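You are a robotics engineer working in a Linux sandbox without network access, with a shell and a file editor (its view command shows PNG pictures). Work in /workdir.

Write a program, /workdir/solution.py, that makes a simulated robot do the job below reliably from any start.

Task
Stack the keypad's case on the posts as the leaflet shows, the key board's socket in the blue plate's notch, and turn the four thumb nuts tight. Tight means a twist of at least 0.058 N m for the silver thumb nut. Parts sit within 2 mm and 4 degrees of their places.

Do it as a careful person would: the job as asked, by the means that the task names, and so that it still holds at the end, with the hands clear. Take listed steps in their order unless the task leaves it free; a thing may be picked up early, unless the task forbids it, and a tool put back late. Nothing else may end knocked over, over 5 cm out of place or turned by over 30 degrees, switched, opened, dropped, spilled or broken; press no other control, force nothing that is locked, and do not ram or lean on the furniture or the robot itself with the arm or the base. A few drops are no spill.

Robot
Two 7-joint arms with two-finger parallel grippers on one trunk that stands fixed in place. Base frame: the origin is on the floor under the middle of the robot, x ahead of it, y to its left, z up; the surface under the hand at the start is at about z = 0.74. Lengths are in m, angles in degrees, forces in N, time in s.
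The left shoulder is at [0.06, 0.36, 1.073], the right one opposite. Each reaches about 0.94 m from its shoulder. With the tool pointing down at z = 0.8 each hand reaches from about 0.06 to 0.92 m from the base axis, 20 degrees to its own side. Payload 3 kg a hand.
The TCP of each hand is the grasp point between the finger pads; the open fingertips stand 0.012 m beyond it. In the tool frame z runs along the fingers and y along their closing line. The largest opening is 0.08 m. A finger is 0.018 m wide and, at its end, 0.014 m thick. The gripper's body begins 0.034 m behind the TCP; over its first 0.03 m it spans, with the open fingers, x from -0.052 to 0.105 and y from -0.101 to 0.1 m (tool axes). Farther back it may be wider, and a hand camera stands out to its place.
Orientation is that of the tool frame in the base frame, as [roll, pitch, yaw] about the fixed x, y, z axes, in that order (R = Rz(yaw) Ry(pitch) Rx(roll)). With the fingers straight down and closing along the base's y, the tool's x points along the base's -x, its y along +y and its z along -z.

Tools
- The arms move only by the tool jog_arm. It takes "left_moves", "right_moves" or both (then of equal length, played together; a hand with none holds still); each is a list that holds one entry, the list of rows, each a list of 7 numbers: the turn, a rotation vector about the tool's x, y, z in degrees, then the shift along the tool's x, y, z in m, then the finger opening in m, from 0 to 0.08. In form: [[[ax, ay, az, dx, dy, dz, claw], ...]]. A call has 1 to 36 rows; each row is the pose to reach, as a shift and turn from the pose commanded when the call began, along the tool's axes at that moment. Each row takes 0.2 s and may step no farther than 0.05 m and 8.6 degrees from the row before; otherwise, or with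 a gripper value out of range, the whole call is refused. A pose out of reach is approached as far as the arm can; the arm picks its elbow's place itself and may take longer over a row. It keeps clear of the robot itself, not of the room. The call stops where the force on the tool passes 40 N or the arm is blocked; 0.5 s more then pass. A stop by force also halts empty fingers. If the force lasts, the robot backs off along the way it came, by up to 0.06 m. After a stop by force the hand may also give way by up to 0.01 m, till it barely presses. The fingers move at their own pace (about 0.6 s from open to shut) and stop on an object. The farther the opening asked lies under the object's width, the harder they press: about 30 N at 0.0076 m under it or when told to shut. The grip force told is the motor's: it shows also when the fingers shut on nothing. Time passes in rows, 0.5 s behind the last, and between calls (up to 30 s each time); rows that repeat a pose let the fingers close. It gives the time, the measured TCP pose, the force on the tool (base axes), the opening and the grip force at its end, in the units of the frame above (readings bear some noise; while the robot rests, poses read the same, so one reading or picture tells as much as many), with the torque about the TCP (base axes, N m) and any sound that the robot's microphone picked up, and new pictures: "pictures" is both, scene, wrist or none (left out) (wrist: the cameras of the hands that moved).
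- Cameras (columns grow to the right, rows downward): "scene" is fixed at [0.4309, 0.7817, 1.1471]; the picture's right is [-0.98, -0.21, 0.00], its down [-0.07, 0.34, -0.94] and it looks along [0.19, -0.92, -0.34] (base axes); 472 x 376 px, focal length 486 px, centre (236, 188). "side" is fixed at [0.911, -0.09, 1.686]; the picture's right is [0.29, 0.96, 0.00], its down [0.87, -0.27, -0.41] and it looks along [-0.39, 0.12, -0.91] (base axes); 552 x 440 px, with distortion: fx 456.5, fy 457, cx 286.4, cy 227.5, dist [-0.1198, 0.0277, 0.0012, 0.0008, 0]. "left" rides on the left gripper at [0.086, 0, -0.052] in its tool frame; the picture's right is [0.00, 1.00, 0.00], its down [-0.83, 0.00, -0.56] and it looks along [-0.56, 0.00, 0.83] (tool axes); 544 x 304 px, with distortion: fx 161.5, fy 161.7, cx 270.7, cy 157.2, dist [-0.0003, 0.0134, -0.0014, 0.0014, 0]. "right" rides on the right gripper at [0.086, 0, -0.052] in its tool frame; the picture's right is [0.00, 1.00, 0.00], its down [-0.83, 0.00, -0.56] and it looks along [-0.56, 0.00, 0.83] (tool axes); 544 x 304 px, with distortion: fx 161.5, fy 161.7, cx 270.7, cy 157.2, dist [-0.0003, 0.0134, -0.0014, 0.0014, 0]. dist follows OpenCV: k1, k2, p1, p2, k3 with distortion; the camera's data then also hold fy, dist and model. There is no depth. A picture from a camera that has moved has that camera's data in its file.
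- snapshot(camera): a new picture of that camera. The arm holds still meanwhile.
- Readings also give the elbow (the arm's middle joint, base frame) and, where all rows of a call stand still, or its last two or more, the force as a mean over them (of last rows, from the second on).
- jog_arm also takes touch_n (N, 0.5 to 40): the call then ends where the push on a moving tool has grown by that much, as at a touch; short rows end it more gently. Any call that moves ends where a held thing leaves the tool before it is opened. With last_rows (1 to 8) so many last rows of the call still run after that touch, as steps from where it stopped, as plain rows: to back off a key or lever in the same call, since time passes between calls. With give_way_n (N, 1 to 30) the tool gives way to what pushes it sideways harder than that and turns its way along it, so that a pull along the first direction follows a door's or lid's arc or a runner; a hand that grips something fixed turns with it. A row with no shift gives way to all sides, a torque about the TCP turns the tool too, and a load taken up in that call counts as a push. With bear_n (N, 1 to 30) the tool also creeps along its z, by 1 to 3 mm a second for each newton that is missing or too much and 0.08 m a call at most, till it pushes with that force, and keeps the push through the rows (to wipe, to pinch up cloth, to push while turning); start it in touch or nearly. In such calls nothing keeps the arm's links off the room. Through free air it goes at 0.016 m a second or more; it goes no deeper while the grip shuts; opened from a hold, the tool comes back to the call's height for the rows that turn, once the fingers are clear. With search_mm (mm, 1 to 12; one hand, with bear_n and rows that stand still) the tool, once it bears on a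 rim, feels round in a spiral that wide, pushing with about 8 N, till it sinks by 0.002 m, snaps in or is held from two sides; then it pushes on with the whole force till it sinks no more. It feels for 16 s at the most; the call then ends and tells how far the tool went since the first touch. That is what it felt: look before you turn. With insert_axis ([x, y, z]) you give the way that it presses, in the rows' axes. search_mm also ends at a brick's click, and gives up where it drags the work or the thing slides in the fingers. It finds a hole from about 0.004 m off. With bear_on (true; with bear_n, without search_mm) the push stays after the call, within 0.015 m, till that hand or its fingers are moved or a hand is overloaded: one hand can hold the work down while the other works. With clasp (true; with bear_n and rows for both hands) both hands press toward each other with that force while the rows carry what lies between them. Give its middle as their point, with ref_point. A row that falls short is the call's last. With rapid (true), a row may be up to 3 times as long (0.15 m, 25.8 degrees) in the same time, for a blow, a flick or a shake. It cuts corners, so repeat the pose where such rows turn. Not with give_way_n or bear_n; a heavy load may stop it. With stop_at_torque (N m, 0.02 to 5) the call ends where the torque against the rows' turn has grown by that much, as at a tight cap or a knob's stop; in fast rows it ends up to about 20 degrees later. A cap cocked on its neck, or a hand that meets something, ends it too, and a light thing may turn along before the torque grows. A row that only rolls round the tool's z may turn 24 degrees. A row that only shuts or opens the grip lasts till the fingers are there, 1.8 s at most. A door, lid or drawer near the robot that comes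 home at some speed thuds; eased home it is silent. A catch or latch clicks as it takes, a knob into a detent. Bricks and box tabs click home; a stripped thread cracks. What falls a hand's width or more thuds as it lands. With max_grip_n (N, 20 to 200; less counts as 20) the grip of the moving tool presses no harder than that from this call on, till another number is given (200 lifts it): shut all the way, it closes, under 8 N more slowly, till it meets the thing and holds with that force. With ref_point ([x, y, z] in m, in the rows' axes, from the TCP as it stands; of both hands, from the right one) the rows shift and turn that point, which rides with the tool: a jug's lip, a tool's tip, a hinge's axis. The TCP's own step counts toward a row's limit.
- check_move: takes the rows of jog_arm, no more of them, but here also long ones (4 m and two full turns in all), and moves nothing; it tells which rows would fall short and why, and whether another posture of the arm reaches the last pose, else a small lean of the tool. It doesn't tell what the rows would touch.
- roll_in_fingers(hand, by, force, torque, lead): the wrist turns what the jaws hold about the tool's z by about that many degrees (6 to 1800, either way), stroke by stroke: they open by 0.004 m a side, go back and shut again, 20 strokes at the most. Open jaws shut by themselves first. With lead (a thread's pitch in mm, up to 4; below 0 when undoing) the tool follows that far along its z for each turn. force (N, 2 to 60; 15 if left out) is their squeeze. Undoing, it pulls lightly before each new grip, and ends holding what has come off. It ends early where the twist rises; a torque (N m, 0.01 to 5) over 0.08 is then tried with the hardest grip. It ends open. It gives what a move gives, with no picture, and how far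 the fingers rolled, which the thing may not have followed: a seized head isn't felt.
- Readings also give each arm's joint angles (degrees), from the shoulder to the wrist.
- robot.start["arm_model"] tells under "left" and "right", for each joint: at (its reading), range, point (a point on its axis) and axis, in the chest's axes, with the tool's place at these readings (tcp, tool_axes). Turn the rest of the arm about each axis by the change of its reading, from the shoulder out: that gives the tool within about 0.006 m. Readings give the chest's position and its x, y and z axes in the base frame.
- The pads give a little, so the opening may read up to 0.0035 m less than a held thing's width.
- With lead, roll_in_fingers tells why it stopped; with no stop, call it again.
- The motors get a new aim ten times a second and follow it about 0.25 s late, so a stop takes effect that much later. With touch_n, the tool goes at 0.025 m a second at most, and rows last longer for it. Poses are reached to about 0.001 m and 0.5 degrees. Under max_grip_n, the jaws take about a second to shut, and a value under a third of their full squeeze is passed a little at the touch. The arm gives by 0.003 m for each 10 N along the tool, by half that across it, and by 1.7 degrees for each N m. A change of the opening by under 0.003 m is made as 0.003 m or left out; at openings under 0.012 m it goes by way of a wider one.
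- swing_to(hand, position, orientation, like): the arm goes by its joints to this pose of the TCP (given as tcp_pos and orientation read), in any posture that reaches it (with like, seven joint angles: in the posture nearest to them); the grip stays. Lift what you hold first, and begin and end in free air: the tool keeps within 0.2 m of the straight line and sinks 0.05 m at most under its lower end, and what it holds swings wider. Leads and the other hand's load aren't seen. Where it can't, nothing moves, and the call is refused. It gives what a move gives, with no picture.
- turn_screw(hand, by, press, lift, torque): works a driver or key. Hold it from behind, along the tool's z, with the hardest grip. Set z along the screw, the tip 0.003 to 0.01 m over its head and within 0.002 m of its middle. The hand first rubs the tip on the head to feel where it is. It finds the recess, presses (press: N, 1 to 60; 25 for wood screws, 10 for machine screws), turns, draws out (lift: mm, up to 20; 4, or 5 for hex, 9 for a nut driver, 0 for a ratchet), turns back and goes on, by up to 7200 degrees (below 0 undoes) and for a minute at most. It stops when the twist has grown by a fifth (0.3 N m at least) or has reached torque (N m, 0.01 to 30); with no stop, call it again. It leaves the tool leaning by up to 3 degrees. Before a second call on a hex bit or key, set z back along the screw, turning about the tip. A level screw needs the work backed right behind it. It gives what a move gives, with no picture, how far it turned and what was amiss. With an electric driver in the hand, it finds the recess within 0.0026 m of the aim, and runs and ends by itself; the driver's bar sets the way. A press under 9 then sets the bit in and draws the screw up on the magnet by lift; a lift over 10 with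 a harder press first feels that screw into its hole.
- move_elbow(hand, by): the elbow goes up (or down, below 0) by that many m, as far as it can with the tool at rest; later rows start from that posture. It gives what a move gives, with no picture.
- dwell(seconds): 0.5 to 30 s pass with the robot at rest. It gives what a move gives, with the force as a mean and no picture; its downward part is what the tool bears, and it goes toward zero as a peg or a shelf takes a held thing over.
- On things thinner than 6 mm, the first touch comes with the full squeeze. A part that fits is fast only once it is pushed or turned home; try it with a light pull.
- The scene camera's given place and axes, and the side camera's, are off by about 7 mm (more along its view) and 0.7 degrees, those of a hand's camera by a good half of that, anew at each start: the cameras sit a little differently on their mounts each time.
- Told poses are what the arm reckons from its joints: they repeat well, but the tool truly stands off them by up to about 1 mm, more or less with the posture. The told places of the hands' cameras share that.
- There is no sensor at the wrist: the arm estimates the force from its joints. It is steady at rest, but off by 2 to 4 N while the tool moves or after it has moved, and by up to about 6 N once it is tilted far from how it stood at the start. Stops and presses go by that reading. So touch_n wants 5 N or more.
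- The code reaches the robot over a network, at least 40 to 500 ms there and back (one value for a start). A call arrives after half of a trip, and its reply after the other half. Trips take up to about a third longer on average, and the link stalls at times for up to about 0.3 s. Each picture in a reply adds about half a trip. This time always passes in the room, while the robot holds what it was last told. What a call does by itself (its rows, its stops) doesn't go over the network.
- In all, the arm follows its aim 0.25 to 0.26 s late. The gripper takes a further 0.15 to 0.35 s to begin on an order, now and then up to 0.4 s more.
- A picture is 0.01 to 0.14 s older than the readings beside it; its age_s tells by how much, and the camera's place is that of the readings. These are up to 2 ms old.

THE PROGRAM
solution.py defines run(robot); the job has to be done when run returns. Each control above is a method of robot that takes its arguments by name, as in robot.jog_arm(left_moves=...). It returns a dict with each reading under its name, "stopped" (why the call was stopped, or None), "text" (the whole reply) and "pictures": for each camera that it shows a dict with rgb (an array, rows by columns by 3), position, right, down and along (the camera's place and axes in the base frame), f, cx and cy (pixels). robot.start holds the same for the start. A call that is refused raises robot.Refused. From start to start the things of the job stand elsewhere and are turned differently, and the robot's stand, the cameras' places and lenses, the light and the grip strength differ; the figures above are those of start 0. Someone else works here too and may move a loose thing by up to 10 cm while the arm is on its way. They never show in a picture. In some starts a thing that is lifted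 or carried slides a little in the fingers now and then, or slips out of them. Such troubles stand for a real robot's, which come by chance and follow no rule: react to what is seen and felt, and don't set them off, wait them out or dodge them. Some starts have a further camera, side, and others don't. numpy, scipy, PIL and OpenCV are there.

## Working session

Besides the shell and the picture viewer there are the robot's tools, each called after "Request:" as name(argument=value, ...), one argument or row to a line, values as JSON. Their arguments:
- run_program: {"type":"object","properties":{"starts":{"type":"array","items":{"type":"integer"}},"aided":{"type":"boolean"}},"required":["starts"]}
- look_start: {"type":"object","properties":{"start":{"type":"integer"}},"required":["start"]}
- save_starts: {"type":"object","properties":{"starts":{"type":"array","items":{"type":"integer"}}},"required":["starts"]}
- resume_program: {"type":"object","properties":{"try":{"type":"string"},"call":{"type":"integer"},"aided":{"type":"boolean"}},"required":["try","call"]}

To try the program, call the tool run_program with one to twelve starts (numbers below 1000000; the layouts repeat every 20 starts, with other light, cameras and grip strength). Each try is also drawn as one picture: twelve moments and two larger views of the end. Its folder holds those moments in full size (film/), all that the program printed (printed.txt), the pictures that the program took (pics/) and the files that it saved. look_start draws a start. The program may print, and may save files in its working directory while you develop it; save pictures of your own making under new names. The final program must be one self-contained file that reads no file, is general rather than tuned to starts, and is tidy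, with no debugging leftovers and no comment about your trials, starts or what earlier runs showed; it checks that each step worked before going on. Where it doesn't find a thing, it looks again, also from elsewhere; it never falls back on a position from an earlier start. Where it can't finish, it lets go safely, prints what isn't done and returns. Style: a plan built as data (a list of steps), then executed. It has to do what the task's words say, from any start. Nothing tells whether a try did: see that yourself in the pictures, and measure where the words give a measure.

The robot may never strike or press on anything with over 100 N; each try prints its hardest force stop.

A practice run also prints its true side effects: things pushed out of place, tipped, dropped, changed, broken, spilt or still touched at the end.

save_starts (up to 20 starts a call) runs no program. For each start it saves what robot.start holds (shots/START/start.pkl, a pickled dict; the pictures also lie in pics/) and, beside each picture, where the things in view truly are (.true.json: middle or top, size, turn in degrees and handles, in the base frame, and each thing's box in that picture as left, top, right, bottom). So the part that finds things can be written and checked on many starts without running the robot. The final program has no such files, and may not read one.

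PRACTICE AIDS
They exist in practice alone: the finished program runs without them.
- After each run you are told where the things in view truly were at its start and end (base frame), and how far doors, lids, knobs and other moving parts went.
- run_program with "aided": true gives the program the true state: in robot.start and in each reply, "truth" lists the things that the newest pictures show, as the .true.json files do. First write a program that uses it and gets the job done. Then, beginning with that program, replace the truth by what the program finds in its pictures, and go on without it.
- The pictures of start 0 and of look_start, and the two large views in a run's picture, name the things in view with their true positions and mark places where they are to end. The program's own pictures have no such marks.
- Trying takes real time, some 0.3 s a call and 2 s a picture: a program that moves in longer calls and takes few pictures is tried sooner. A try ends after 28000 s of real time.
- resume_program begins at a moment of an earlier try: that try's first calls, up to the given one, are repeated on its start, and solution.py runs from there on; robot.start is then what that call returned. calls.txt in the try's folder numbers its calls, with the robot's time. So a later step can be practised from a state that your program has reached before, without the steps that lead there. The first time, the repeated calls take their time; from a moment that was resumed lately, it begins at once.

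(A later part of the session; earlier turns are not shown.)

```bash
cd /workdir; cat src/h_job.py
```

```text
# ---------------------------------------------------------------- moving about, looking, picking up and letting go

TABLE = 0.74
LAYERS = {BRASS: 0.0, PURPLE: 6.0, FOAM: 6.0, BLUE: 9.1, KEY_BOARD: 12.2, TEAL: 13.9, GREEN: 17.0, YELLOW: 20.1, ORANGE: 23.2, RED: 26.3}
CASE_TOP = LAYERS[RED] * MM + RED.thickness


def level(place):
    return pose(place[:3, 3]) @ turn("z", heading(place[:3, 0]))


def facing(place, reference):
    """The pose or the same turned half round, whichever agrees with the reference."""
    return place if place[:3, 0] @ reference[:3, 0] > 0 else place @ turn("z", 180)


def at_height(place, height):
    return moved(place, [*place[:2, 3], height])


class Worker:
    """Both hands, and what is known of the kit."""

    def __init__(self, robot):
        self.robot = robot
        self.hands = [Hand(robot, "left"), Hand(robot, "right")]
        self.bench = None
        self.stack = {}         # for each hand, the pose of the brass plate as that hand measures it
        self.hint = None        # where a thing was last seen or lost
        self.attempt = 0

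    @property
    def luck(self):
        return min(4.0, 1.5 * max(0, self.attempt - 1))

    def nearest_hand(self, point):
        return min(self.hands, key=lambda hand: np.linalg.norm(point - hand.shoulder))

    def rise(self, hand):
        clear = self.bench.lifted_clear(hand, hand.aim, self.bench.obstacles())
        if gap(clear, hand.aim)[0] > 0:
            hand.go(clear, 0.02)

    def park(self, hand):
        if gap(hand.aim, hand.rest)[0] > 0.01:
            self.rise(hand)
            hand.follow(self.bench.route(hand, hand.rest))

    def travel(self, hand, goal, claw=None):
        for other in self.hands:
            if other is not hand:
                self.park(other)
        self.rise(hand)
        hand.claw = hand.claw if claw is None else claw
        hand.follow(self.bench.route(hand, goal))

    def look_at(self, hand, target, yaw, pitch, distance):
        tool = self.bench.viewpoint(hand, target, yaw, pitch, distance)
        if tool is None:
            raise Trouble(f"the {hand.name} hand cannot get a view of {np.round(target, 3)}")
        self.travel(hand, tool, 0.08)
        return hand.look()

    def touch(self, hand, point, force=7, yaw=-90, opening=0.0):
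        """Feels with the fingertips for a surface expected at a point; tells its height."""
        tool = self.bench.viewpoint(hand, point, yaw * hand.side, 0, 0.045)
        if tool is None:
            raise Trouble(f"the {hand.name} hand cannot reach {np.round(point, 3)}")
        tips = np.concatenate([box_points(*b, spacing=1) for b in finger_boxes(opening)])
        lowest = apply(moved(tool, (0, 0, 0)), tips)[:, 2].min() - 0.5 * MM
        contact = moved(tool, point - lowest * UP)
        if gap(hand.aim, contact)[0] > 0.012 or hand.claw != opening:
            self.travel(hand, raised(contact, 0.04), opening)
            hand.go(raised(contact, 0.013), 0.01)
        hand.feel(raised(contact, -0.014), force, 2 * MM)
        height = hand.tool[2, 3] + lowest
        hand.go(at_height(contact, hand.tool[2, 3] + 6 * MM))
        return height

    def grid(self, height, step):
        return Overhead(apply(self.bench.frame, (-0.04, 0, height)), (0.26, 0.42), step)

    def survey_targets(self):
        """Points all over the kit, each with the hand that looks at it."""
        return [(hand, apply(self.bench.frame, (x, hand.side * y, 0))) for hand in self.hands
                for x, y in ((-0.1, 0.08), (-0.1, 0.23), (0.07, 0.23), (0.07, 0.08))]

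    def pick(self, thing, grip, place):
        """From right above the thing: lowers the open fingers round it and shuts them."""
        hand, tool = grip.hand, place @ grip.pinch
        hand.go(raised(tool, 14 * MM))
        if hand.feel(tool, step=3 * MM) > 1.8 * MM:
            raise Trouble(f"the fingers met something on their way down round the {thing.name}")
        width = hand.grip(grip.tight)
        if not max(grip.tight + 0.5 * MM, grip.width - 4.5 * MM) < width < grip.width + 2 * MM:
            raise Trouble(f"the fingers closed to {width / MM:.1f} mm at the {thing.name}")
        hand.load, hand.held, hand.taken_from = thing, inverse(hand.tool) @ place, place
        hand.held[1, 3] = inverse(grip.pinch)[1, 3]

    def carry(self, hand, place):
        self.travel(hand, place @ inverse(hand.held))
        if not hand.holds():
            raise Trouble(f"the {hand.load.name} has left the fingers")

    def release(self, hand, opening, rise=0.025):
        hand.grip(opening)
        hand.load = None
        hand.go(raised(hand.aim, rise), 0.015)

    def put_down(self, grip):
        self.carry(grip.hand, raised(grip.goal, 0.016))
        grip.hand.feel(grip.goal @ inverse(grip.hand.held), step=3 * MM)
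        self.hint = grip.goal[:3, 3]
        self.release(grip.hand, grip.loose)

    def put_back(self, hand):
        """Sets down what the hand still holds, where it came from if that can be reached."""
        try:
            hand.go(raised(hand.aim, 0.012), 0.01)
            self.carry(hand, raised(hand.taken_from, 0.02))
        except (Trouble, self.robot.Refused) as trouble:
            print(f"While putting the {hand.load.name} back: {trouble}")
        if hand.holds():
            hand.feel(raised(hand.aim, hand.taken_from[2, 3] - (hand.tool @ hand.held)[2, 3] - 1 * MM), step=3 * MM)

    def recover(self):
        """Puts down what is still held, lets go and lifts the hands clear."""
        for hand in self.hands:
            if hand.load:
                hand.grip(hand.claw)
                if hand.holds():
                    self.put_back(hand)
                self.hint, hand.load = (hand.tool @ hand.held)[:3, 3], None
            if hand.holds():
                hand.grip(hand.width + 6 * MM)
            if hand.aim[2, 3] < TABLE + 0.09:
                hand.play(hand.line(hand.aim, at_height(hand.aim, TABLE + 0.09), 0.015))

    def clear_hands(self):
        for hand in self.hands:
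            self.park(hand)


# ---------------------------------------------------------------- getting ready, and stacking the case

class Stacker(Worker):

    def hiders(self, part):
        return [(place, b) for other, place in self.bench.places.items() if other is not part for b in other.boxes]

    def recognise(self, part, views, guesses=()):
        """The part's pose in the views, or None; it is sought near the guesses first and then everywhere."""
        hiders = self.hiders(part)
        found = fit_any(part, guesses, views, hiders)
        if not found.good:
            found = search_views(part, views, self.grid(0.009, 3 * MM), self.bench.in_range, hiders)
        place = found.place
        if not found.good or place[2, 2] < 0.5 or not -0.014 < place[2, 3] - self.bench.frame[2, 3] < 0.05:
            return None
        return facing(place, guesses[0] if guesses else self.bench.frame)

    def locate(self, part):
        """Where a part lies. If that is not known, looks where it was lost and then all over the kit."""
        targets = self.survey_targets()
        if self.hint is not None:
            lost = np.r_[self.hint[:2], self.bench.frame[2, 3]]
            targets = [(self.nearest_hand(lost), lost)] + sorted(targets, key=lambda target: np.linalg.norm(target[1] - lost))
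        for hand, target in targets:
            if part in self.bench.places:
                break
            views = [self.look_at(hand, target, (yaw + 25 * self.attempt % 50) * hand.side, 10, 0.13) for yaw in (-15, -105)]
            place = self.recognise(part, views)
            if place is not None:
                self.bench.places[part] = place
        if part not in self.bench.places:
            raise Trouble(f"the {part.name} is not to be seen")
        return self.bench.places[part]

    def find_kit(self):
        """Finds the plates from high above, and the nest among them."""
        views = []
        for hand in self.hands:
            hand.go(tool_pose((0.5 + 0.04 * (self.attempt % 4), (0.19 + 0.03 * (self.attempt % 3)) * hand.side, 1.02)), 0.04)
            views.append(hand.look())
        grid = Overhead(np.array([0.62, 0, TABLE + 0.02]), (0.32, 0.48), 3 * MM)

        def best(shape, allowed):
            fits = [(score, fit(shape, place, [view], play=(8, 8, 1, 1, 1, 8), reaches=(4, 3, 2)))
                    for view in views for score, place in likely_places(shape, view, grid, allowed)]
            fits = [(score ** 0.25 * found.merit, found.place) for score, found in fits if found.good]
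            return max(fits, key=lambda entry: entry[0])[1] if fits else None

        places = {part: place for part in PLATES if (place := best(part, lambda points: 1)) is not None}
        if len(places) < 5:
            raise Trouble("the plates are not to be seen")

        def among_plates(points):
            distances = np.array([np.linalg.norm(points - place[:3, 3], axis=-1) for place in places.values()])
            return (distances.min(axis=0) > 0.06) & (np.sum(distances < 0.29, axis=0) >= len(places) - 1)

        nest = best(NEST, among_plates)
        if nest is None:
            raise Trouble("the nest is not to be seen")
        self.bench = Bench(at_height(level(facing(nest, np.eye(4))), TABLE + BOARD_THICKNESS))
        self.bench.places = {**places, BRASS: self.bench.frame}

    def prepare(self, side):
        """Feels the kit's height, calibrates the hand's camera on the plates nearest to it and measures the nest."""
        hand, bench = self.hands[side], self.bench
        middle = apply(bench.frame, (0, 0.015 * hand.side, BRASS.thickness))
        height = np.median([self.touch(hand, middle) for _ in range(3)]) - BRASS.thickness
        if abs(height - bench.frame[2, 3]) > 0.01:
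            raise Trouble("the brass plate is not felt where it was seen")
        bench.frame = raised(bench.frame, (height - bench.frame[2, 3]) / (1 + side))
        plates = sorted((part for part in PLATES if part in bench.places), key=lambda part: np.linalg.norm(bench.places[part][:3, 3] - hand.shoulder))
        near = plates[self.attempt % 2:][:2]
        target = np.mean([bench.places[part][:3, 3] for part in near], axis=0)
        views = [self.look_at(hand, target, (yaw - 7 * self.attempt) * hand.side, pitch, distance)
                 for yaw, pitch, distance in ((55, 0, 0.07), (-15, 0, 0.07), (-90, 20, 0.1), (-90, 0, 0.05), (-175, 0, 0.07))]
        calibrate(hand, views, {part: at_height(level(bench.places[part]), height + RAIL_TOP) for part in near})
        views = [self.look_at(hand, bench.frame[:3, 3], yaw * hand.side, 0, 0.08) for yaw in (-20, -90)]
        nest = fit(NEST, bench.frame, views, play=(8, 8, 0.5, 0.3, 0.3, 3))
        if not nest.good:
            raise Trouble("the nest is not to be seen from close by")
        bench.frame = at_height(level(nest.place), bench.frame[2, 3])
        bench.places[BRASS] = self.stack[hand] = at_height(bench.frame, height)

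    def survey(self):
        views = [self.look_at(hand, target, 0, 20, 0.13) for hand, target in self.survey_targets()]
        for part in PLATES + [KEY_BOARD, FOAM]:
            guesses = [self.bench.places.pop(part)] if part in self.bench.places else []
            place = self.recognise(part, views, guesses)
            if place is not None:
                self.bench.places[part] = place
        self.bench.nuts = [place for score, place in self.spot_nuts(views, 6) if score > 0.35]

    def spot_nuts(self, views, count):
        """The likeliest poses of loose nuts in the views, on the table, the board or the case, each with its score."""
        bench = self.bench
        floors = [(-BOARD_THICKNESS, lambda points: bench.in_range(points) & ~bench.on_board(points, -3 * MM), bench.solids()),
                  (0.0, lambda points: bench.on_board(points, 3 * MM), bench.solids())]
        if RED in bench.places and bench.places[RED][2, 3] > bench.frame[2, 3] + CASE_TOP / 2:
            above = [(frame, b) for frame, b in bench.solids() if apply(frame, b[0] + b[1])[2] > bench.frame[2, 3] + CASE_TOP + 3 * MM]
            floors.append((CASE_TOP, lambda points: box_distance(apply(inverse(bench.frame), points.reshape(-1, 3)), [box((-25, 25), (-54, 54), (0, 60))])
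                           .reshape(points.shape[:2]) < 0, above))
        spots = [(score, point - 10 * MM * UP) for height, allowed, solids in floors
                 for score, point in round_spots(views, self.grid(height + 10 * MM, 1 * MM), allowed, solids, count)]
        sights = [NutSight(view, bench.solids()) for view in views]
        rated = [(score, *nut_near(sights, spot, 6 * MM)) for score, spot in sorted(spots, key=lambda entry: -entry[0])[:count]]
        nuts = []
        for _, score, place in sorted(rated, key=lambda entry: -entry[0] - entry[1]):
            if all(gap(place, other)[0] > 13 * MM for _, other in nuts):
                nuts.append((score, place))
        return nuts

    def seat(self, part, hand):
        return self.stack[hand] @ shift(z=LAYERS[part] * MM)

    def misfit(self, part, place, hand):
        """How far a part is from its seat: aside in m, turned in degrees, and the heights of its two ends in m."""
        local = facing(inverse(self.seat(part, hand)) @ place, np.eye(4))
        heights = apply(local, np.c_[rectangle(*part.size[:2]), np.zeros(4)])[:, 2]
        return np.linalg.norm(local[:2, 3]), abs(heading(local[:3, 0])), {1: heights[:2].max(), -1: heights[2:].max()}

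    def plan_grip(self, part, place, hands):
        """A grip that takes the part to its seat or, failing that, to free rails where it can be taken anew."""
        ways, rests = [np.eye(4), turn("z", 180)], self.bench.rests(part)

        def to_seat(grip, hand):
            return [(0, grip.above(self.seat(part, hand) @ way, part)) for way in ways[:1 if part.mark else 2]]

        def to_rails(grip, hand):
            return [(10 * gap(rest, place)[0] + 3 * (rest[0, 3] > self.bench.frame[0, 3] + 0.05), raised(rest @ way, 1.5 * MM))
                    for rest in rests for way in ways]

        for goals in (to_seat, to_rails):
            grip = choose_grip(self.bench, hands, flat_grips(part), place, goals, part, self.luck)
            if grip:
                return grip
        raise Trouble(f"there is no clear grip on the {part.name}")

    def right_way_round(self, hand, part, place, views):
        """Reads the part's mark, looking from more sides until it is plain."""
        yaws = sorted(heading(place[:3, 0]) + np.array([90, -90, 0, 180]), key=lambda yaw: abs(wrap(yaw - hand.middle_yaw(place))))
        evidence = mark_evidence(part, place, views, self.hiders(part))
        for yaw in yaws:
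            if abs(evidence) >= 1.9:
                break
            evidence += mark_evidence(part, place, [self.look_at(hand, place[:3, 3], yaw, 20, 0.08)], self.hiders(part))
        if abs(evidence) < 0.9:
            raise Trouble(f"cannot tell which way round the {part.name} lies")
        return place if evidence > 0 else place @ turn("z", 180)

    def fetch(self, part):
        """Looks closely at a part, picks it up and tells the grip."""
        place = self.locate(part)
        self.hint = place[:3, 3]
        try:
            hand = self.plan_grip(part, place, self.hands).hand
        except Trouble:
            hand = self.nearest_hand(place[:3, 3])
        yaw = min(heading(place[:3, 0]) + np.array([90, -90]), key=lambda yaw: abs(wrap(yaw - hand.middle_yaw(place))))
        views = [self.look_at(hand, place[:3, 3], yaw + turned, pitch, 0.07) for turned, pitch in ((60 * hand.side, 0), (0, 10))]
        place = self.recognise(part, views, [self.bench.places.pop(part)])
        if place is None:
            raise Trouble(f"the {part.name} is no longer where it was")
        self.bench.places[part] = place
        if part.mark:
            place = self.bench.places[part] = self.right_way_round(hand, part, place, views)
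        grip = self.plan_grip(part, place, [hand])
        self.travel(hand, raised(place @ grip.pinch, 0.035), grip.wide)
        views.append(hand.look())
        del self.bench.places[part]
        last, joint = (fit(part, place, some, self.hiders(part), play=(2, 2, 0.5, 0.5, 0.5, 2), reaches=(5, 3, 2)) for some in (views[-1:], views))
        if not last.good or gap(last.place, place)[0] > 3 * MM:
            raise Trouble(f"the {part.name} has moved")
        self.pick(part, grip, joint.place)
        on_posts = np.linalg.norm((place - self.bench.frame)[:2, 3]) < 0.07
        hand.go(pose(place[:3, 2] * (0.03 if on_posts else 0.01)) @ hand.aim, 0.008)
        return grip

    def see_load(self, hand, play):
        """Measures how the part sits in the fingers. The pad is too plain to be sure of, and is squared up later."""
        view, part = hand.look(), hand.load
        found = fit(part, view.tool @ hand.held, [view], play=play, reaches=(6, 4, 2, 2))
        if part is not FOAM and found.support < 0.7:
            guesses = [view.tool @ shift(x) @ turn("y", pivot) @ hand.held for x in (0, 8 * MM, -8 * MM) for pivot in (0, 12, -12)]
            found = max(found, fit_any(part, guesses, [view]), key=lambda f: f.merit)
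        if found.good:
            hand.held = inverse(view.tool) @ found.place
        elif part is not FOAM:
            raise Trouble(f"the {part.name} is not seen in the fingers")

    def lower_onto_posts(self, grip):
        hand, part = grip.hand, grip.hand.load
        seat = facing(self.seat(part, hand), grip.goal)
        over = raised(seat, 5 * MM if part is FOAM else POST_TOP - LAYERS[part] * MM)
        self.carry(hand, raised(over, 0.018))
        for x, y in ((0, 0), (0, 1.3), (0, -1.3), (1.3, 0), (-1.3, 0), (0, 2.6), (0, -2.6), (1.3, 1.3), (-1.3, -1.3), (1.3, -1.3), (-1.3, 1.3)):
            self.see_load(hand, (2, 2, 1, 2, 2, 2))
            aside = shift(x * MM, y * MM)
            hand.go(raised(over, 5 * MM) @ aside @ inverse(hand.held), 0.01)
            grip.pinch = inverse(hand.held)
            short = hand.feel(grip.above(seat, part) @ aside @ grip.pinch, step=3 * MM)
            if not hand.holds():
                raise Trouble(f"the {part.name} has left the fingers")
            if short < 2 * MM or (hand.tool @ hand.held)[2, 3] < over[2, 3] - 6 * MM:
                self.hint = seat[:3, 3]
                return self.release(hand, grip.loose)
            hand.go(raised(over, 7 * MM) @ grip.pinch, 0.01)
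        raise Trouble(f"the {part.name} does not go onto the posts")

    def square_pad(self, hand, place):
        """Gathers the pad into the window, along and then across, with the fingertips just above the plate."""
        seat = self.seat(FOAM, hand)
        for yaw, size, start in ((0, FOAM.size[1], moved(seat, [*place[:2, 3], seat[2, 3]])), (90, FOAM.size[0], seat)):
            pinch = min((tool_pose((0, 0, 16 * MM), yaw + way) for way in (0, 180)), key=lambda pinch: hand.strain(seat @ pinch))
            self.travel(hand, raised(start @ pinch, 0.035), min(0.08, size + 0.026))
            hand.go(raised(start @ pinch, 0.012))
            if hand.feel(start @ pinch, step=3 * MM) < 2 * MM:
                hand.play(hand.line(hand.aim, seat @ pinch, 3 * MM), touch_n=9)
                hand.grip(size)
            self.release(hand, hand.claw + 5 * MM)

    def check_seat(self, hand, part, yaws=(-90, -20)):
        """Looks whether a part lies in its place; squares the pad up, and presses down a plate that hangs on the posts."""
        seat = self.seat(part, hand)
        for _ in range(3):
            views = [self.look_at(hand, seat[:3, 3], yaw * hand.side, 0, 0.06) for yaw in yaws]
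            self.bench.places.pop(part, None)
            place = self.recognise(part, views, [raised(seat, height * MM) for height in (0, 9, 18, 27)])
            if place is None:
                raise Trouble(f"the {part.name} is not seen on the posts")
            self.bench.places[part] = place
            aside, turned, heights = self.misfit(part, place, hand)
            if part is FOAM and aside < 0.025 and turned < 25:
                self.bench.places[part] = seat
                top = apply(seat, FOAM.thickness * UP)
                if aside < 2.5 * MM and self.touch(hand, top, yaw=0, opening=0.04) < top[2] + 1.4 * MM:
                    return
                self.square_pad(hand, place)
            elif aside > 3.5 * MM or turned > 4:
                break
            elif max(heights.values()) < 1.8 * MM:
                self.stack[hand] = at_height(level(place), self.stack[hand][2, 3])
                return
            else:
                for end in sorted(heights, key=lambda end: -heights[end]):
                    self.touch(hand, apply(place, (0, end * 0.043, part.thickness)), 12)
        raise Trouble(f"the {part.name} does not lie in its place")

    def stack_part(self, part):
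        for _ in range(3):
            place = self.locate(part)
            hand = self.nearest_hand(place[:3, 3])
            aside, turned, heights = self.misfit(part, place, hand)
            if aside < 0.025 and turned < 25 if part is FOAM else aside < 4 * MM and max(heights.values()) < 3 * MM:
                return self.check_seat(hand, part)
            grip = self.fetch(part)
            if gap(grip.goal, self.seat(part, grip.hand))[0] < 0.03:
                self.lower_onto_posts(grip)
                return self.check_seat(grip.hand, part)
            self.put_down(grip)
            self.bench.places[part] = raised(grip.goal, -1.5 * MM)
        raise Trouble(f"no grip on the {part.name} reaches the posts")
```

```bash
cd /workdir; cat src/i_nuts.py src/z_plan.py tmp/t_flip.py tmp/debug.py tmp/build.sh
```

```text
# ---------------------------------------------------------------- the nuts

NUT_HEIGHT = Nut.TOP - Nut.FOOT
THREAD_PITCH = 0.7
TWIST = 0.1     # N m; comfortably over the 0.058 that counts as tight


class Job(Stacker):

    def __init__(self, robot):
        super().__init__(robot)
        self.leads = []         # spots at which a loose nut may lie, the likeliest first

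    def post(self, number, hand):
        """The frame in which a post leaves the top of the case."""
        x, y = POSTS[number]
        return self.stack[hand] @ shift(x * MM, y * MM, CASE_TOP)

    def measure_posts(self):
        for hand in self.hands:
            self.check_seat(hand, RED, (50, -20, -90, -160))
        self.hint = None

    def search_nuts(self):
        """Looks round where a nut was lost, or else all over the kit."""
        if self.hint is None:
            looks = [(hand, target, yaw, 0.1) for hand, target in self.survey_targets() for yaw in (20, -100)]
        else:
            lost = np.r_[self.hint[:2], self.bench.frame[2, 3]]
            looks = [(self.nearest_hand(lost), lost, yaw, 0.11) for yaw in (30, -60, -150)]
        views = [self.look_at(hand, target, (yaw - 20 * (self.attempt % 3)) * hand.side, 10, distance) for hand, target, yaw, distance in looks]
        found = self.spot_nuts(views, 24 if self.hint is None else 10)
        self.leads = [place for score, place in found[:6] if score > (0.1 if self.hint is None else 0.2)]
        self.hint = None

    def inspect_nut(self, lead):
        """The pose of the nut at a lead, seen closely from all round; None if there is none."""
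        hand, spot = self.nearest_hand(lead[:3, 3]), lead[:3, 3] - Nut.resting(angle(lead[:3, 2], UP), 0)[:3, 3]
        self.bench.forget_nut(spot)
        solids = self.bench.solids()
        self.bench.nuts.append(lead)
        views = [self.look_at(hand, spot, yaw * hand.side, pitch, 0.05) for yaw, pitch in ((45, 10), (-25, -15), (-95, 10), (-165, -15))]
        self.bench.forget_nut(spot)
        score, place = nut_near([NutSight(view, solids) for view in views], spot, 14 * MM)
        if score < 0.22:
            return None
        self.bench.nuts.append(place)
        return place

    def next_nut(self):
        for _ in range(3):
            loose = [nut for nut in self.bench.nuts if nut[2, 3] < self.bench.frame[2, 3] + CASE_TOP]
            self.leads += [] if self.hint is not None else loose
            while self.leads:
                place = self.inspect_nut(self.leads.pop(0))
                if place is not None:
                    self.leads = []
                    return place
            self.search_nuts()
        raise Trouble("no loose thumb nut is to be seen")

    def fetch_nut(self, number):
        """Picks up a nut, collar down; one that lies otherwise is first turned over on the board, step by step."""
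        def to_post(grip, hand):
            over = self.post(number, hand) @ shift(z=2 * MM - Nut.FOOT)
            return [(abs(yaw + 90) / 60, over @ turn("z", yaw * hand.side - yaw_and_lean(grip.pinch)[0])) for yaw in (-90, -30, -150)]

        for _ in range(6):
            place = self.next_nut()
            tilt, spots, hands = angle(place[:3, 2], UP), self.bench.bare_spots(place), [self.nearest_hand(place[:3, 3])]
            direct = tilt < 20 and choose_grip(self.bench, hands, nut_grips(place, range(-16, 17, 8), 0.25), place, to_post, place, self.luck)
            grip = direct or choose_grip(self.bench, self.hands, nut_grips(place, range(-32, 49, 8), 0.02), place,
                                         lambda grip, hand: righting_goals(grip, hand, spots, tilt), place, self.luck)
            if not grip:
                raise Trouble("there is no clear grip on the thumb nut")
            self.travel(grip.hand, raised(place @ grip.pinch, 0.03), grip.wide)
            self.bench.forget_nut(place[:3, 3])
            self.hint = place[:3, 3]
            self.pick(Nut, grip, place)
            grip.hand.go(raised(grip.hand.aim, 0.014), 0.007)
            if direct:
                return grip
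            self.put_down(grip)
            self.leads = [raised(grip.goal, -1 * MM)]
            self.bench.nuts.append(self.leads[0])
        raise Trouble("the thumb nut does not come to stand on its collar")

    def hang_nut(self, number, grip):
        """Feels for the post with the nut, and leaves the nut on it."""
        hand = grip.hand
        tip = at_height(grip.goal, self.stack[hand][2, 3] + POST_TOP - Nut.FOOT)
        self.carry(hand, raised(tip, 0.014))
        ring = [np.array([np.cos(turned), np.sin(turned), 0]) for turned in np.radians([90, 270, 0, 180, 45, 225, 135, 315])]
        for aside in [0 * UP] + [radius * MM * way for radius in (1.3, 2.5) for way in ring]:
            over = pose(aside) @ tip @ inverse(hand.held)
            hand.go(raised(over, 3 * MM), 0.006)
            hand.feel(raised(over, -7 * MM), 6, 1.5 * MM)
            if not hand.holds():
                raise Trouble("the thumb nut has left the fingers")
            if hand.tool[2, 3] < over[2, 3] - 1.6 * MM:
                self.hint = tip[:3, 3]
                return self.release(hand, grip.wide, 0.015)
            hand.go(raised(over, 3 * MM))
        raise Trouble("the thumb nut does not go onto its post")

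    def nut_gap(self, number, hand):
        """By touch, how far the nut on a post stands off the case; None if the post is bare."""
        post = self.post(number, hand)
        height = self.touch(hand, post[:3, 3] + (NUT_HEIGHT + 2 * MM) * UP) - post[2, 3] - NUT_HEIGHT
        return height if height > -3 * MM else None

    def turn_nut(self, number, hand, height):
        """Turns the nut until it takes the full twist twice running; the hand is centred anew for each spell."""
        post = self.post(number, hand)
        pinch = post[:3, 3] + (NUT_HEIGHT + 12 * MM - 4.5 * MM) * UP
        self.travel(hand, tool_pose(pinch + (height + 0.02) * UP, -90 * hand.side), 0.026)
        hand.feel(tool_pose(pinch + height * UP, -90 * hand.side), step=3 * MM)
        stops = 0
        for _ in range(9):
            reply = self.robot.roll_in_fingers(hand=hand.name, by=720, torque=TWIST, lead=THREAD_PITCH)
            stopped = hand.read(reply)
            hand.aim, hand.claw = hand.tool, 0.026
            stops = stops + 1 if stopped and "torque asked" in stopped else 0
            if stops == 2 or stopped and not stops:
                break
            height = max(0.0, height - reply["fingers rolled"] / 360 * THREAD_PITCH * MM)
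            hand.go(tool_pose(pinch + height * UP, yaw_and_lean(hand.tool)[0]))
        self.release(hand, 0.026, 0.015)
        if stops < 2:
            raise Trouble(f"the thumb nut does not come tight: {stopped or 'it turns on and on'}")

    def fasten(self, number):
        """Puts a nut on a post unless one is there, turns it tight and feels that it has come down on the case."""
        hand = self.nearest_hand(self.post(number, self.hands[0])[:3, 3])
        height = self.nut_gap(number, hand) if self.attempt else None
        if height is None:
            self.hang_nut(number, self.fetch_nut(number))
            height = self.nut_gap(number, hand)
            if height is None:
                raise Trouble("the thumb nut has not stayed on its post")
        self.hint = None
        self.bench.forget_nut(self.post(number, hand)[:3, 3])
        self.bench.nuts.append(self.post(number, hand) @ shift(z=-Nut.FOOT))
        self.turn_nut(number, hand, height)
        height = self.nut_gap(number, hand)
        if height is None or height > 1.2 * MM:
            raise Trouble("the thumb nut has not come down on the case")


PLAN = ([("find the kit", Job.find_kit),
         ("get the left hand ready", Job.prepare, 0),
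         ("get the right hand ready", Job.prepare, 1),
         ("survey the parts", Job.survey)]
        + [(f"stack the {part.name}", Job.stack_part, part) for part in LAYERS if part is not BRASS]
        + [("measure the posts", Job.measure_posts)]
        + [(f"put on nut {number + 1} and turn it tight", Job.fasten, number) for number in range(len(POSTS))]
        + [("take the hands clear", Job.clear_hands)])
ATTEMPTS = 7


def run(robot):
    job = Job(robot)
    for number, (title, action, *arguments) in enumerate(PLAN):
        for job.attempt in range(ATTEMPTS):
            try:
                action(job, *arguments)
                break
            except (Trouble, robot.Refused) as trouble:
                print(f"Trouble, trying to {title}: {trouble}")
                job.recover()
        else:
            print("Not done:", "; ".join(step[0] for step in PLAN[number:-1]))
            return
    print("Done: the case is stacked and its four nuts are tight.")

def flip_test(job):
    if job.attempt == 0:
        job.hint = None
        known = [n for n in job.bench.nuts if n[2, 2] > 0.9 and n[0, 3] < 0.8]
        job.bench.nuts = []
        job.search_nuts()
        job.bench.nuts = known
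        job.leads = [l for l in job.leads if all(gap(l, n)[0] > 0.01 for n in known)]
    grip = job.fetch_nut(0)
    job.put_back(grip.hand); job.release(grip.hand, 0.03)
PLAN = PLAN[:4] + [("flip", flip_test), PLAN[-1]]
ATTEMPTS = 4


# ---- development only
import pickle as _pk, time as _time, sys as _sys
np.set_printoptions(suppress=True, precision=2, linewidth=200)
_S = dict(n=0, truth={}, clock=0, nuts=[])
def _note(reply):
    _S['clock'] = reply.get('clock', _S['clock'])
    if reply.get('truth'):
        for t in reply['truth']: _S['truth'][t['name']] = t
        _S['nuts'] = [t for t in reply['truth'] if 'nut' in t['name']]
def log(*a): print(f"[{_S['clock']:.0f}s cpu{_time.process_time():.0f} v{_S['n']}]", *a)
def _look(self):
    o = self.robot.snapshot(camera=self.name); _note(o)
    _S['n'] += 1
    p = dict(o['pictures'][self.name]); p['rgb'] = cv2.imencode('.png', p['rgb'])[1]
    _pk.dump(dict(pic=p, tool=self.tool, truth=o.get('truth'), w=self.width, hand=self.name, mount=self.mount, held=self.held if self.load else None,
                  load=self.load and self.load.name, who=[_sys._getframe(i).f_code.co_name for i in (1, 2)]), open(f"v{_S['n']:03d}.pkl", 'wb'))
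    return View(o['pictures'][self.name], self)
Hand.look = _look
_read = Hand.read
def _read2(self, reply):
    _note(reply)
    if reply["stopped"] and "as was asked" not in reply["stopped"]: log('  stopped:', reply['stopped'][:330])
    return _read(self, reply)
Hand.read = _read2
_TN = {'purple plate':'purple case plate','blue plate':'blue case plate','teal plate':'teal case plate','green plate':'green case plate','yellow plate':'yellow case plate',
       'orange plate':'orange case plate','red plate':'red case plate','foam pad':'grey foam pad','key board':'white key board','brass plate':'brass bottom plate'}
def _pp(T): return 'None' if T is None else f"{T[:3,3]*1000} yaw {heading(T[:3,0]):.1f} tilt {angle(T[:3,2],UP):.1f}"
def _tt(part):
    t = _S['truth'].get(_TN.get(part.name))
    return f"true {np.array(t['centre'])*1000} {t['yaw']+90} {t.get('tilt')}" if t else ''
def _wrap(owner, name, show):
    old = getattr(owner, name) if not isinstance(owner, dict) else owner[name]
    def new(*a, **k):
        r = old(*a, **k); s = show(r, *a)
        if s: log(name, s)
        return r
    if isinstance(owner, dict): owner[name] = new
    else: setattr(owner, name, new)
_wrap(Stacker, 'recognise', lambda r, s, part, *a: f"{part.name} {_pp(r)} {_tt(part)}")
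_wrap(Worker, 'touch', lambda r, s, h, p, *a: f"{h.name} {r*1000:.1f} expected {p[2]*1000:.1f}")
_wrap(Stacker, 'see_load', lambda r, s, h, *a: f"held {h.held[:3,3]*1000} {rotation_vector(h.held)} -> {_pp(h.tool@h.held)} {_tt(h.load)}")
_wrap(Worker, 'pick', lambda r, s, t, g, p: f"{t.name} {g.hand.name} width {g.hand.width*1000:.1f} at {_pp(p)} pinch {g.pinch[:3,3]*1000} yaw {wrap(yaw_and_lean(g.hand.tool)[0]):.0f} lean {yaw_and_lean(g.hand.tool)[1][:2].round()} goal {_pp(g.goal)}")
_wrap(Hand, 'feel', lambda r, s, *a: f"short {r*1000:.1f} z {s.tool[2,3]*1000:.1f} F {s.force}" if r > 0.0012 and s.claw > 0 else '')
_wrap(globals(), 'calibrate', lambda r, h, *a: f"{h.name} {(inverse(CAMERA_MOUNT)@h.mount)[:3,3]*1000} {rotation_vector(inverse(CAMERA_MOUNT)@h.mount)}")
_wrap(globals(), 'mark_evidence', lambda r, *a: f"{r:.1f}")
_wrap(globals(), 'fit', lambda r, sh, *a: f"{sh.name} {_pp(r.place)} sup {r.support:.2f} n {r.shown}" if _sys._getframe(2).f_code.co_name in ('prepare', 'fetch', 'see_load') else '')
def _nt(P):
    if P is None or not _S['nuts']: return ''
    t = min(_S['nuts'], key=lambda t: np.linalg.norm(t['centre'] - P[:3, 3]))
    return f"true t{t['tilt']} err {(apply(P, (0, 0, -.0022)) - t['centre'])*1000}"
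_wrap(globals(), 'nut_near', lambda r, *a: f"{r[0]:.2f} {r[1][:3,3]*1000} tilt {angle(r[1][:3,2],UP):.0f} az {heading(r[1][:3,2]):.0f} {_nt(r[1])}" if _sys._getframe(2).f_code.co_name == 'inspect_nut' else '')
_wrap(Stacker, 'spot_nuts', lambda r, *a: ' | '.join(f"{s:.2f} {P[:3,3].round(3)*1000} t{angle(P[:3,2],UP):.0f}" for s, P in r[:6]))
_wrap(Job, 'nut_gap', lambda r, *a: 'bare' if r is None else f"{r*1000:.1f}")
_wrap(Job, 'hang_nut', lambda r, *a: 'hung')
_run = run
def run(robot):
    import builtins
    out = open('log.txt', 'w'); real = builtins.print
    def both(*a, **k):
        real(*a, file=out, flush=True)
        if not str(a[0]).startswith('['): real(*[str(x)[:150] for x in a])
    globals()['print'] = both
    roll = robot.roll_in_fingers
    def roll2(**k):
        r = roll(**k); _note(r); h = k['hand']
        log('roll', k['by'], r.get('fingers rolled'), r.get('strokes'), r['stopped'], np.array(r[h + '_tcp_pos']) * 1000, r[h + '_contact_force'], r[h + '_torque'], 'q7', r[h + '_joint angles'][6])
        return r
    class R:
        def __getattr__(s, n): return roll2 if n == 'roll_in_fingers' else getattr(robot, n)
    _run(R())
#!/bin/bash
cd /workdir
cat src/*.py > solution.py
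if [ "$1" != final ]; then cat tmp/debug.py "$@" >> solution.py; fi
python3 -c "import ast;ast.parse(open('solution.py').read())" && wc -l solution.py
```

```bash
cd /workdir; cat src/d_nuts.py; cat tmp/load.py; sed -n 1,60p src/c_parts.py
```

```text
# ---------------------------------------------------------------- the thumb nuts

class Nut:
    """A thumb nut. Its frame lies in the middle of its head, with z pointing away from the collar."""

    name = "thumb nut"
    RADIUS, COLLAR, BORE = 8 * MM, 4.5 * MM, 2 * MM
    TOP, FOOT = 4.3 * MM, -8.7 * MM
    TILTS = (0, 51, 90, 180)        # it can rest on its collar, leaning, on its side and on its head
    boxes = [box((-7, 7), (-7, 7), (-4.3, 4.3)), box((-4, 4), (-4, 4), (-8.7, -4.3))]

    @classmethod
    def resting(cls, tilt, azimuth):
        """The pose of a nut that rests on a floor at the origin, its top leaning toward the azimuth."""
        up, out = np.cos(np.radians(tilt)), np.sin(np.radians(tilt))
        height = max(cls.TOP * abs(up) + cls.RADIUS * out, -cls.FOOT * up + cls.COLLAR * out)
        return shift(z=height) @ turn("z", azimuth) @ turn("y", tilt)

    @classmethod
    def outline(cls, eye):
        """The places and directions of the rims and flanks that show from the eye."""
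        rims = [circle(0, 0, z / MM, radius / MM, count)[:, :2] for z, radius, count in
                ((cls.TOP, cls.RADIUS, 24), (-cls.TOP, cls.RADIUS, 16), (cls.FOOT, cls.COLLAR, 14))]
        across = unit(np.cross(UP, eye))
        flanks = [[side * radius * across + z * UP, UP] for side in (1, -1) for radius, z in
                  [(cls.RADIUS, z) for z in np.array([-3, -1, 1, 3]) * MM] + [(cls.COLLAR, z) for z in (-5.5 * MM, -7.5 * MM)]]
        edges = np.concatenate(rims + [flanks] * bool(np.hypot(*unit(eye)[:2]) > 0.4))
        way = edges[:, None, 0] + unit(eye) * np.array([0.5, 1.5, 3, 5, 8, 12])[:, None] * MM
        bound = np.where(way[..., 2] > -cls.TOP, cls.RADIUS, cls.COLLAR) * (way[..., 2] < cls.TOP) * (way[..., 2] > cls.FOOT)
        return edges[np.all(np.hypot(way[..., 0], way[..., 1]) > bound - 0.03 * MM, axis=1)]


def grain(image):
    """For each pixel, how plainly an edge runs there, with twice the edge's angle, as two channels."""
    slopes = np.array(np.gradient(cv2.GaussianBlur(image, (0, 0), 0.7), axis=(0, 1)))
    rows, columns = np.sum(slopes ** 2, axis=-1)
    strength = rows + columns
    return np.dstack([columns - rows, 2 * np.sum(slopes[0] * slopes[1], axis=-1)]) / (
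        0.5 * strength + 0.8 * cv2.GaussianBlur(strength, (0, 0), 2) + 6)[..., None]


class NutSight:
    """Rates poses of a nut against one view."""

    def __init__(self, view, solids=()):
        self.view, self.solids = view, list(solids)
        self.grain, self.grey = grain(view.colours()), view.colours().mean(axis=2)

    def rate(self, place, offsets):
        """For the pose moved by each offset: how well edges run along its outline, in its weakest direction too, and
        how dark its bore is. None if too little of it shows."""
        view = self.view
        eye = apply(inverse(place), view.camera[:3, 3])
        edges = Nut.outline(eye)
        edges = edges[view.shows(apply(place, edges[:, 0]), self.solids)]
        if len(edges) < 15:
            return None
        pixels, ahead = (view.project(apply(place, edges[:, 0] + step)) for step in (0, edges[:, 1] * 0.1 * MM))
        moves = (view.project(place[:3, 3] + offsets) - view.project(place[:3, 3]))[:, None]
        x, y = unit(ahead - pixels).T
        agreement = np.sum(sample(self.grain, pixels + moves) * np.column_stack([y * y - x * x, -2 * x * y]), axis=2)
        weights = np.column_stack([x, y, (x + y) * 0.71, (x - y) * 0.71]) ** 6
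        by_direction = agreement @ weights / (weights.sum(axis=0) + 1)
        score = (by_direction.mean(axis=1) + by_direction.min(axis=1)) / 2 * np.sqrt(len(edges) / 45)
        end, facing = Nut.TOP if eye[2] > 0 else Nut.FOOT, abs(unit(eye)[2])
        if facing > 0.3:
            inner, outer = (sample(self.grey, view.project(apply(place, circle(0, 0, end / MM, radius, 12)[:, 0])) + moves) for radius in (0.7, 3.6))
            contrast = 1 - inner.mean(axis=1) / (np.sort(outer, axis=1)[:, :2].mean(axis=1) + 1)
            score += 0.4 * facing * (np.clip(1.8 * contrast, -0.2, 1) - 0.25)
        return score


def rate_nut(sights, place, reach, step):
    """The best score of the pose when it is moved about on its floor, and that pose."""
    steps = np.arange(-reach, reach + step / 2, step)
    offsets = np.array([(x, y, 0) for x in steps for y in steps])
    scores = [score for sight in sights if (score := sight.rate(place, offsets)) is not None]
    score = sum(scores, np.zeros(len(offsets))) / (len(scores) + 0.7)
    return score.max(), pose(offsets[score.argmax()]) @ place


def nut_near(sights, spot, reach=9 * MM):
    """The likeliest resting pose of a nut near a spot on its floor, with its score."""
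    sights = [sight for sight in sights if sight.view.shows(spot[None] + 8 * MM * UP, sight.solids)[0]]
    if not sights:
        return 0.0, pose(spot)
    rated = [(*rate_nut(sights, pose(spot) @ Nut.resting(tilt, azimuth), reach, 1 * MM), tilt, azimuth)
             for tilt in Nut.TILTS for azimuth in (range(0, 360, 20) if tilt % 180 else [0])]
    refined = []
    for _, place, tilt, azimuth in sorted(rated, key=lambda entry: -entry[0])[:3]:
        for turned, lifted in product((0, -5, 5, -10, 10) if tilt % 180 else [0], (0, -0.7 * MM, 0.7 * MM)):
            start = pose([*place[:2, 3], spot[2] + lifted]) @ Nut.resting(tilt, azimuth + turned)
            refined.append(rate_nut(sights, start, 1.5 * MM, 0.25 * MM))
    return max(refined, key=lambda entry: entry[0])


def round_spots(views, grid, allowed, solids, count):
    """The grid's points round which the views have most edges in a ring of a nut's size, best first."""
    radius = int(11 * MM / grid.step)
    rows, columns = np.mgrid[-radius:radius + 1, -radius:radius + 1] * grid.step
    squared = rows ** 2 + columns ** 2 + 1e-12
    ring = np.exp(-0.5 * ((np.sqrt(squared) - Nut.RADIUS) / (1.8 * MM)) ** 2)
    kernels = [(k * ring / squared / ring.sum()).astype(np.float32) for k in (columns ** 2 - rows ** 2, 2 * rows * columns)]
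    total, weight = 0.0, 0.7
    for view in views:
        image, shown = grid.lay(view, view.colours(), solids)
        near = np.clip((0.2 / np.linalg.norm(grid.points - view.camera[:3, 3], axis=-1)) ** 3, 0, 1) * shown
        field = grain(image) * cv2.erode(shown.astype(np.float32), np.ones((3, 3)))[..., None]
        total = total + near * sum(cv2.filter2D(np.ascontiguousarray(field[..., i]), -1, kernels[i]) for i in (0, 1))
        weight = weight + near
    score = (total / weight * allowed(grid.points)).astype(np.float32)
    return [(score[cell], grid.points[cell]) for cell in grid.peaks(score, 11 * MM, count)]
import sys,glob,pickle; sys.path.insert(0,'/workdir/tmp')
import numpy as np
np.set_printoptions(suppress=True,precision=2,linewidth=200)
def source(upto='z'):
    return ''.join(open(f).read() for f in sorted(glob.glob('/workdir/src/*.py')) if f.split('/')[-1][0]<=upto)
exec(compile(source(),'/workdir/tmp/all_.py','exec'))
open('/workdir/tmp/all_.py','w').write(source())
from m import ld,mont
class FakeHand:
    def __init__(s,name): s.name=name; s.mount=CAMERA_MOUNT; s.side=1 if name=='left' else -1
def loadview(f,hands):
    d=ld(f); h=hands[d['hand']]; h.tool=d['tool']; h.width=d['w']; v=View(d['pic'],h); v.truth=d.get('truth'); v.file=f
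    return v
def calibrated(d):
    M=ld('/workdir/tmp/mounts.pkl'); hands={n:FakeHand(n) for n in('left','right')}
    for n in hands: hands[n].mount=M[d.rstrip('/')[-2:],n]
    return hands
def orthoimg(v,frame,hx=40,hy=65,res=0.2,grid=10):
    xs=hx-np.arange(int(2*hx/res))*res; ys=hy-np.arange(int(2*hy/res))*res
    X,Y=np.meshgrid(xs,ys,indexing='ij'); u=v.project(apply(frame,np.stack([X,Y,0*X],-1)*MM)).astype(np.float32)
    im=cv2.remap(v.rgb[...,::-1],u[...,0],u[...,1],cv2.INTER_CUBIC)
    if grid:
        for x in range(-hx//grid*grid,hx+1,grid):
            for y in range(-hy//grid*grid,hy+1,grid):
                cv2.circle(im,(int((hy-y)/res),int((hx-x)/res)),1 if x or y else 3,(255,0,255),-1)
    return im
def truthpose(T,name,z=None):
    t=[t for t in T if t['name'].startswith(name)][0]; c=np.array(t['centre'],float)
    if z is not None: c[2]=z
    return pose(c)@turn('z',t['yaw']+90)
def grid(ims,cols,out='/workdir/tmp/a.png'):
    ims=list(ims)
    while len(ims)%cols: ims.append(np.zeros_like(ims[0]))
    cv2.imwrite(out,np.vstack([np.hstack(ims[i:i+cols]) for i in range(0,len(ims),cols)]))
def runview(f,hands=None):
    d=ld(f); h=FakeHand(d['hand']) if hands is None else hands[d['hand']]
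    if hands is None: h.mount=d['mount']
    h.tool=d['tool']; h.width=d['w']; p=dict(d['pic']); p['rgb']=cv2.imdecode(p['rgb'],1)
    v=View(p,h); v.truth=d.get('truth'); v.file=f; v.d=d
    return v
def show(run,ns,cols=3,sc=1.2,out='/workdir/tmp/a.png'):
    ims=[]
    for n in ns:
        v=runview(f'{run}/v{n:03d}.pkl'); im=cv2.resize(np.ascontiguousarray(v.rgb[::-1,::-1,::-1]),None,fx=sc,fy=sc,interpolation=cv2.INTER_CUBIC)
        cv2.putText(im,f"{n} {v.hand.name} {v.d['who']}",(4,16),0,.5,(0,255,0)); ims.append(im)
    grid(ims,cols,out)
def overlay(v,items,sc=2.0):
    """items: (shape, pose, bgr)"""
    im=cv2.resize(np.ascontiguousarray(v.rgb[...,::-1]),None,fx=sc,fy=sc,interpolation=cv2.INTER_CUBIC)
    for sh,T,c in items:
        pts=sh if isinstance(sh,np.ndarray) else sh.outline(apply(inverse(T),v.camera[:3,3]))[0][:,0]
        for u in v.project(apply(T,pts)): cv2.circle(im,tuple(np.round((u+.5)*sc-.5).astype(int).tolist()),1,c,-1)
    return np.ascontiguousarray(im[::-1,::-1])


# ---------------------------------------------------------------- the kit's flat parts (sizes in mm)

POSTS = [(20, 49), (20, -49), (-20, 49), (-20, -49)]
POST_TOP = 35 * MM
RAIL_TOP = 7 * MM
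BOARD_THICKNESS = 10 * MM


class Flat:
    """A flat part. Its frame lies in the middle of its underside, x across it and y along it; stacked, x points back.
    paint turns a view into an image that is bright on the part. mark is the x of a dark spot that tells its two ways
    round apart. blocks are boxes that stand on it."""

    faintest = 7

    def __init__(self, name, size, paint, edges=(), blocks=(), mark=None, rim=True):
        self.name, self.size, self.paint, self.blocks, self.mark = name, np.array(size) * MM, paint, list(blocks), mark
        width, length, self.thickness = size[0], size[1], size[2] * MM
        self.edges = np.concatenate([polygon(rectangle(width, length), size[2], trim=width / 10)] * rim + list(edges))
        self.boxes = [box((-width / 2, width / 2), (-length / 2, length / 2), (0, size[2]))] + self.blocks

    def outline(self, eye):
        """The top face's edges, and the height of the side face that shows under each."""
        return self.edges, self.thickness * (np.sum((eye - self.edges[:, 0]) * self.edges[:, 2], axis=1) > 0)


def plate(colour, hue, window, notch=False):
    holes = [circle(x, y, 3, 2.3, 6, -1) for x, y in POSTS]
    part = Flat(colour + " plate", (54, 112, 3), lambda view: tint(view, *hue),
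                [polygon(rectangle(*window)[::-1], 3)] + holes, mark=21 if notch else None)
    if notch:
        part.edges = part.edges[(part.edges[:, 0, 0] < 0) | (abs(part.edges[:, 0, 1]) > 9 * MM)]
    return part


def nest_bars():
    edges = np.concatenate([polygon(rectangle(66, 98), 4), polygon(rectangle(40, 124), 4)])
    return edges[(abs(edges[:, 0, 0]) > 32.9 * MM) | (abs(edges[:, 0, 1]) > 61.9 * MM)]


NEST = Flat("nest", (66, 124, 4), lambda view: tint(view, 38, 22), [nest_bars()], rim=False)
BRASS = Flat("brass plate", (54, 112, 6), View.colours,
             [polygon(np.array([[-25, 0], [-15, 7], [-15, -7]]), 6, 1.5)], mark=-18.5,
             blocks=[box((x - 2, x + 2), (y - 2, y + 2), (6, 35)) for x, y in POSTS])
PURPLE = plate("purple", (278, 25), (29, 75))
FOAM = Flat("foam pad", (27, 73, 3), whiteness)
BLUE = plate("blue", (222, 20), (29, 75), notch=True)
KEYS = [box((-6.8, 6.8), (-25.8, 25.8), (1.6, 12)), box((-9, 9), (-28, 28), (12, 24))]
KEY_BOARD = Flat("key board", (54, 112, 1.6), whiteness,
                 [circle(x, y, 1.6, 3.6, 10, -1) for x, y in POSTS] + [polygon(rectangle(14, 52)[::-1], 1.6)], KEYS, mark=19)
TEAL = plate("teal", (175, 20), (20.5, 58))
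GREEN = plate("green", (120, 22), (20.5, 58))
YELLOW = plate("yellow", (55, 11), (20.5, 58))
ORANGE = plate("orange", (28, 11), (20.5, 58))
RED = plate("red", (2, 14), (20.5, 58))
PLATES = [PURPLE, BLUE, TEAL, GREEN, YELLOW, ORANGE, RED]
```

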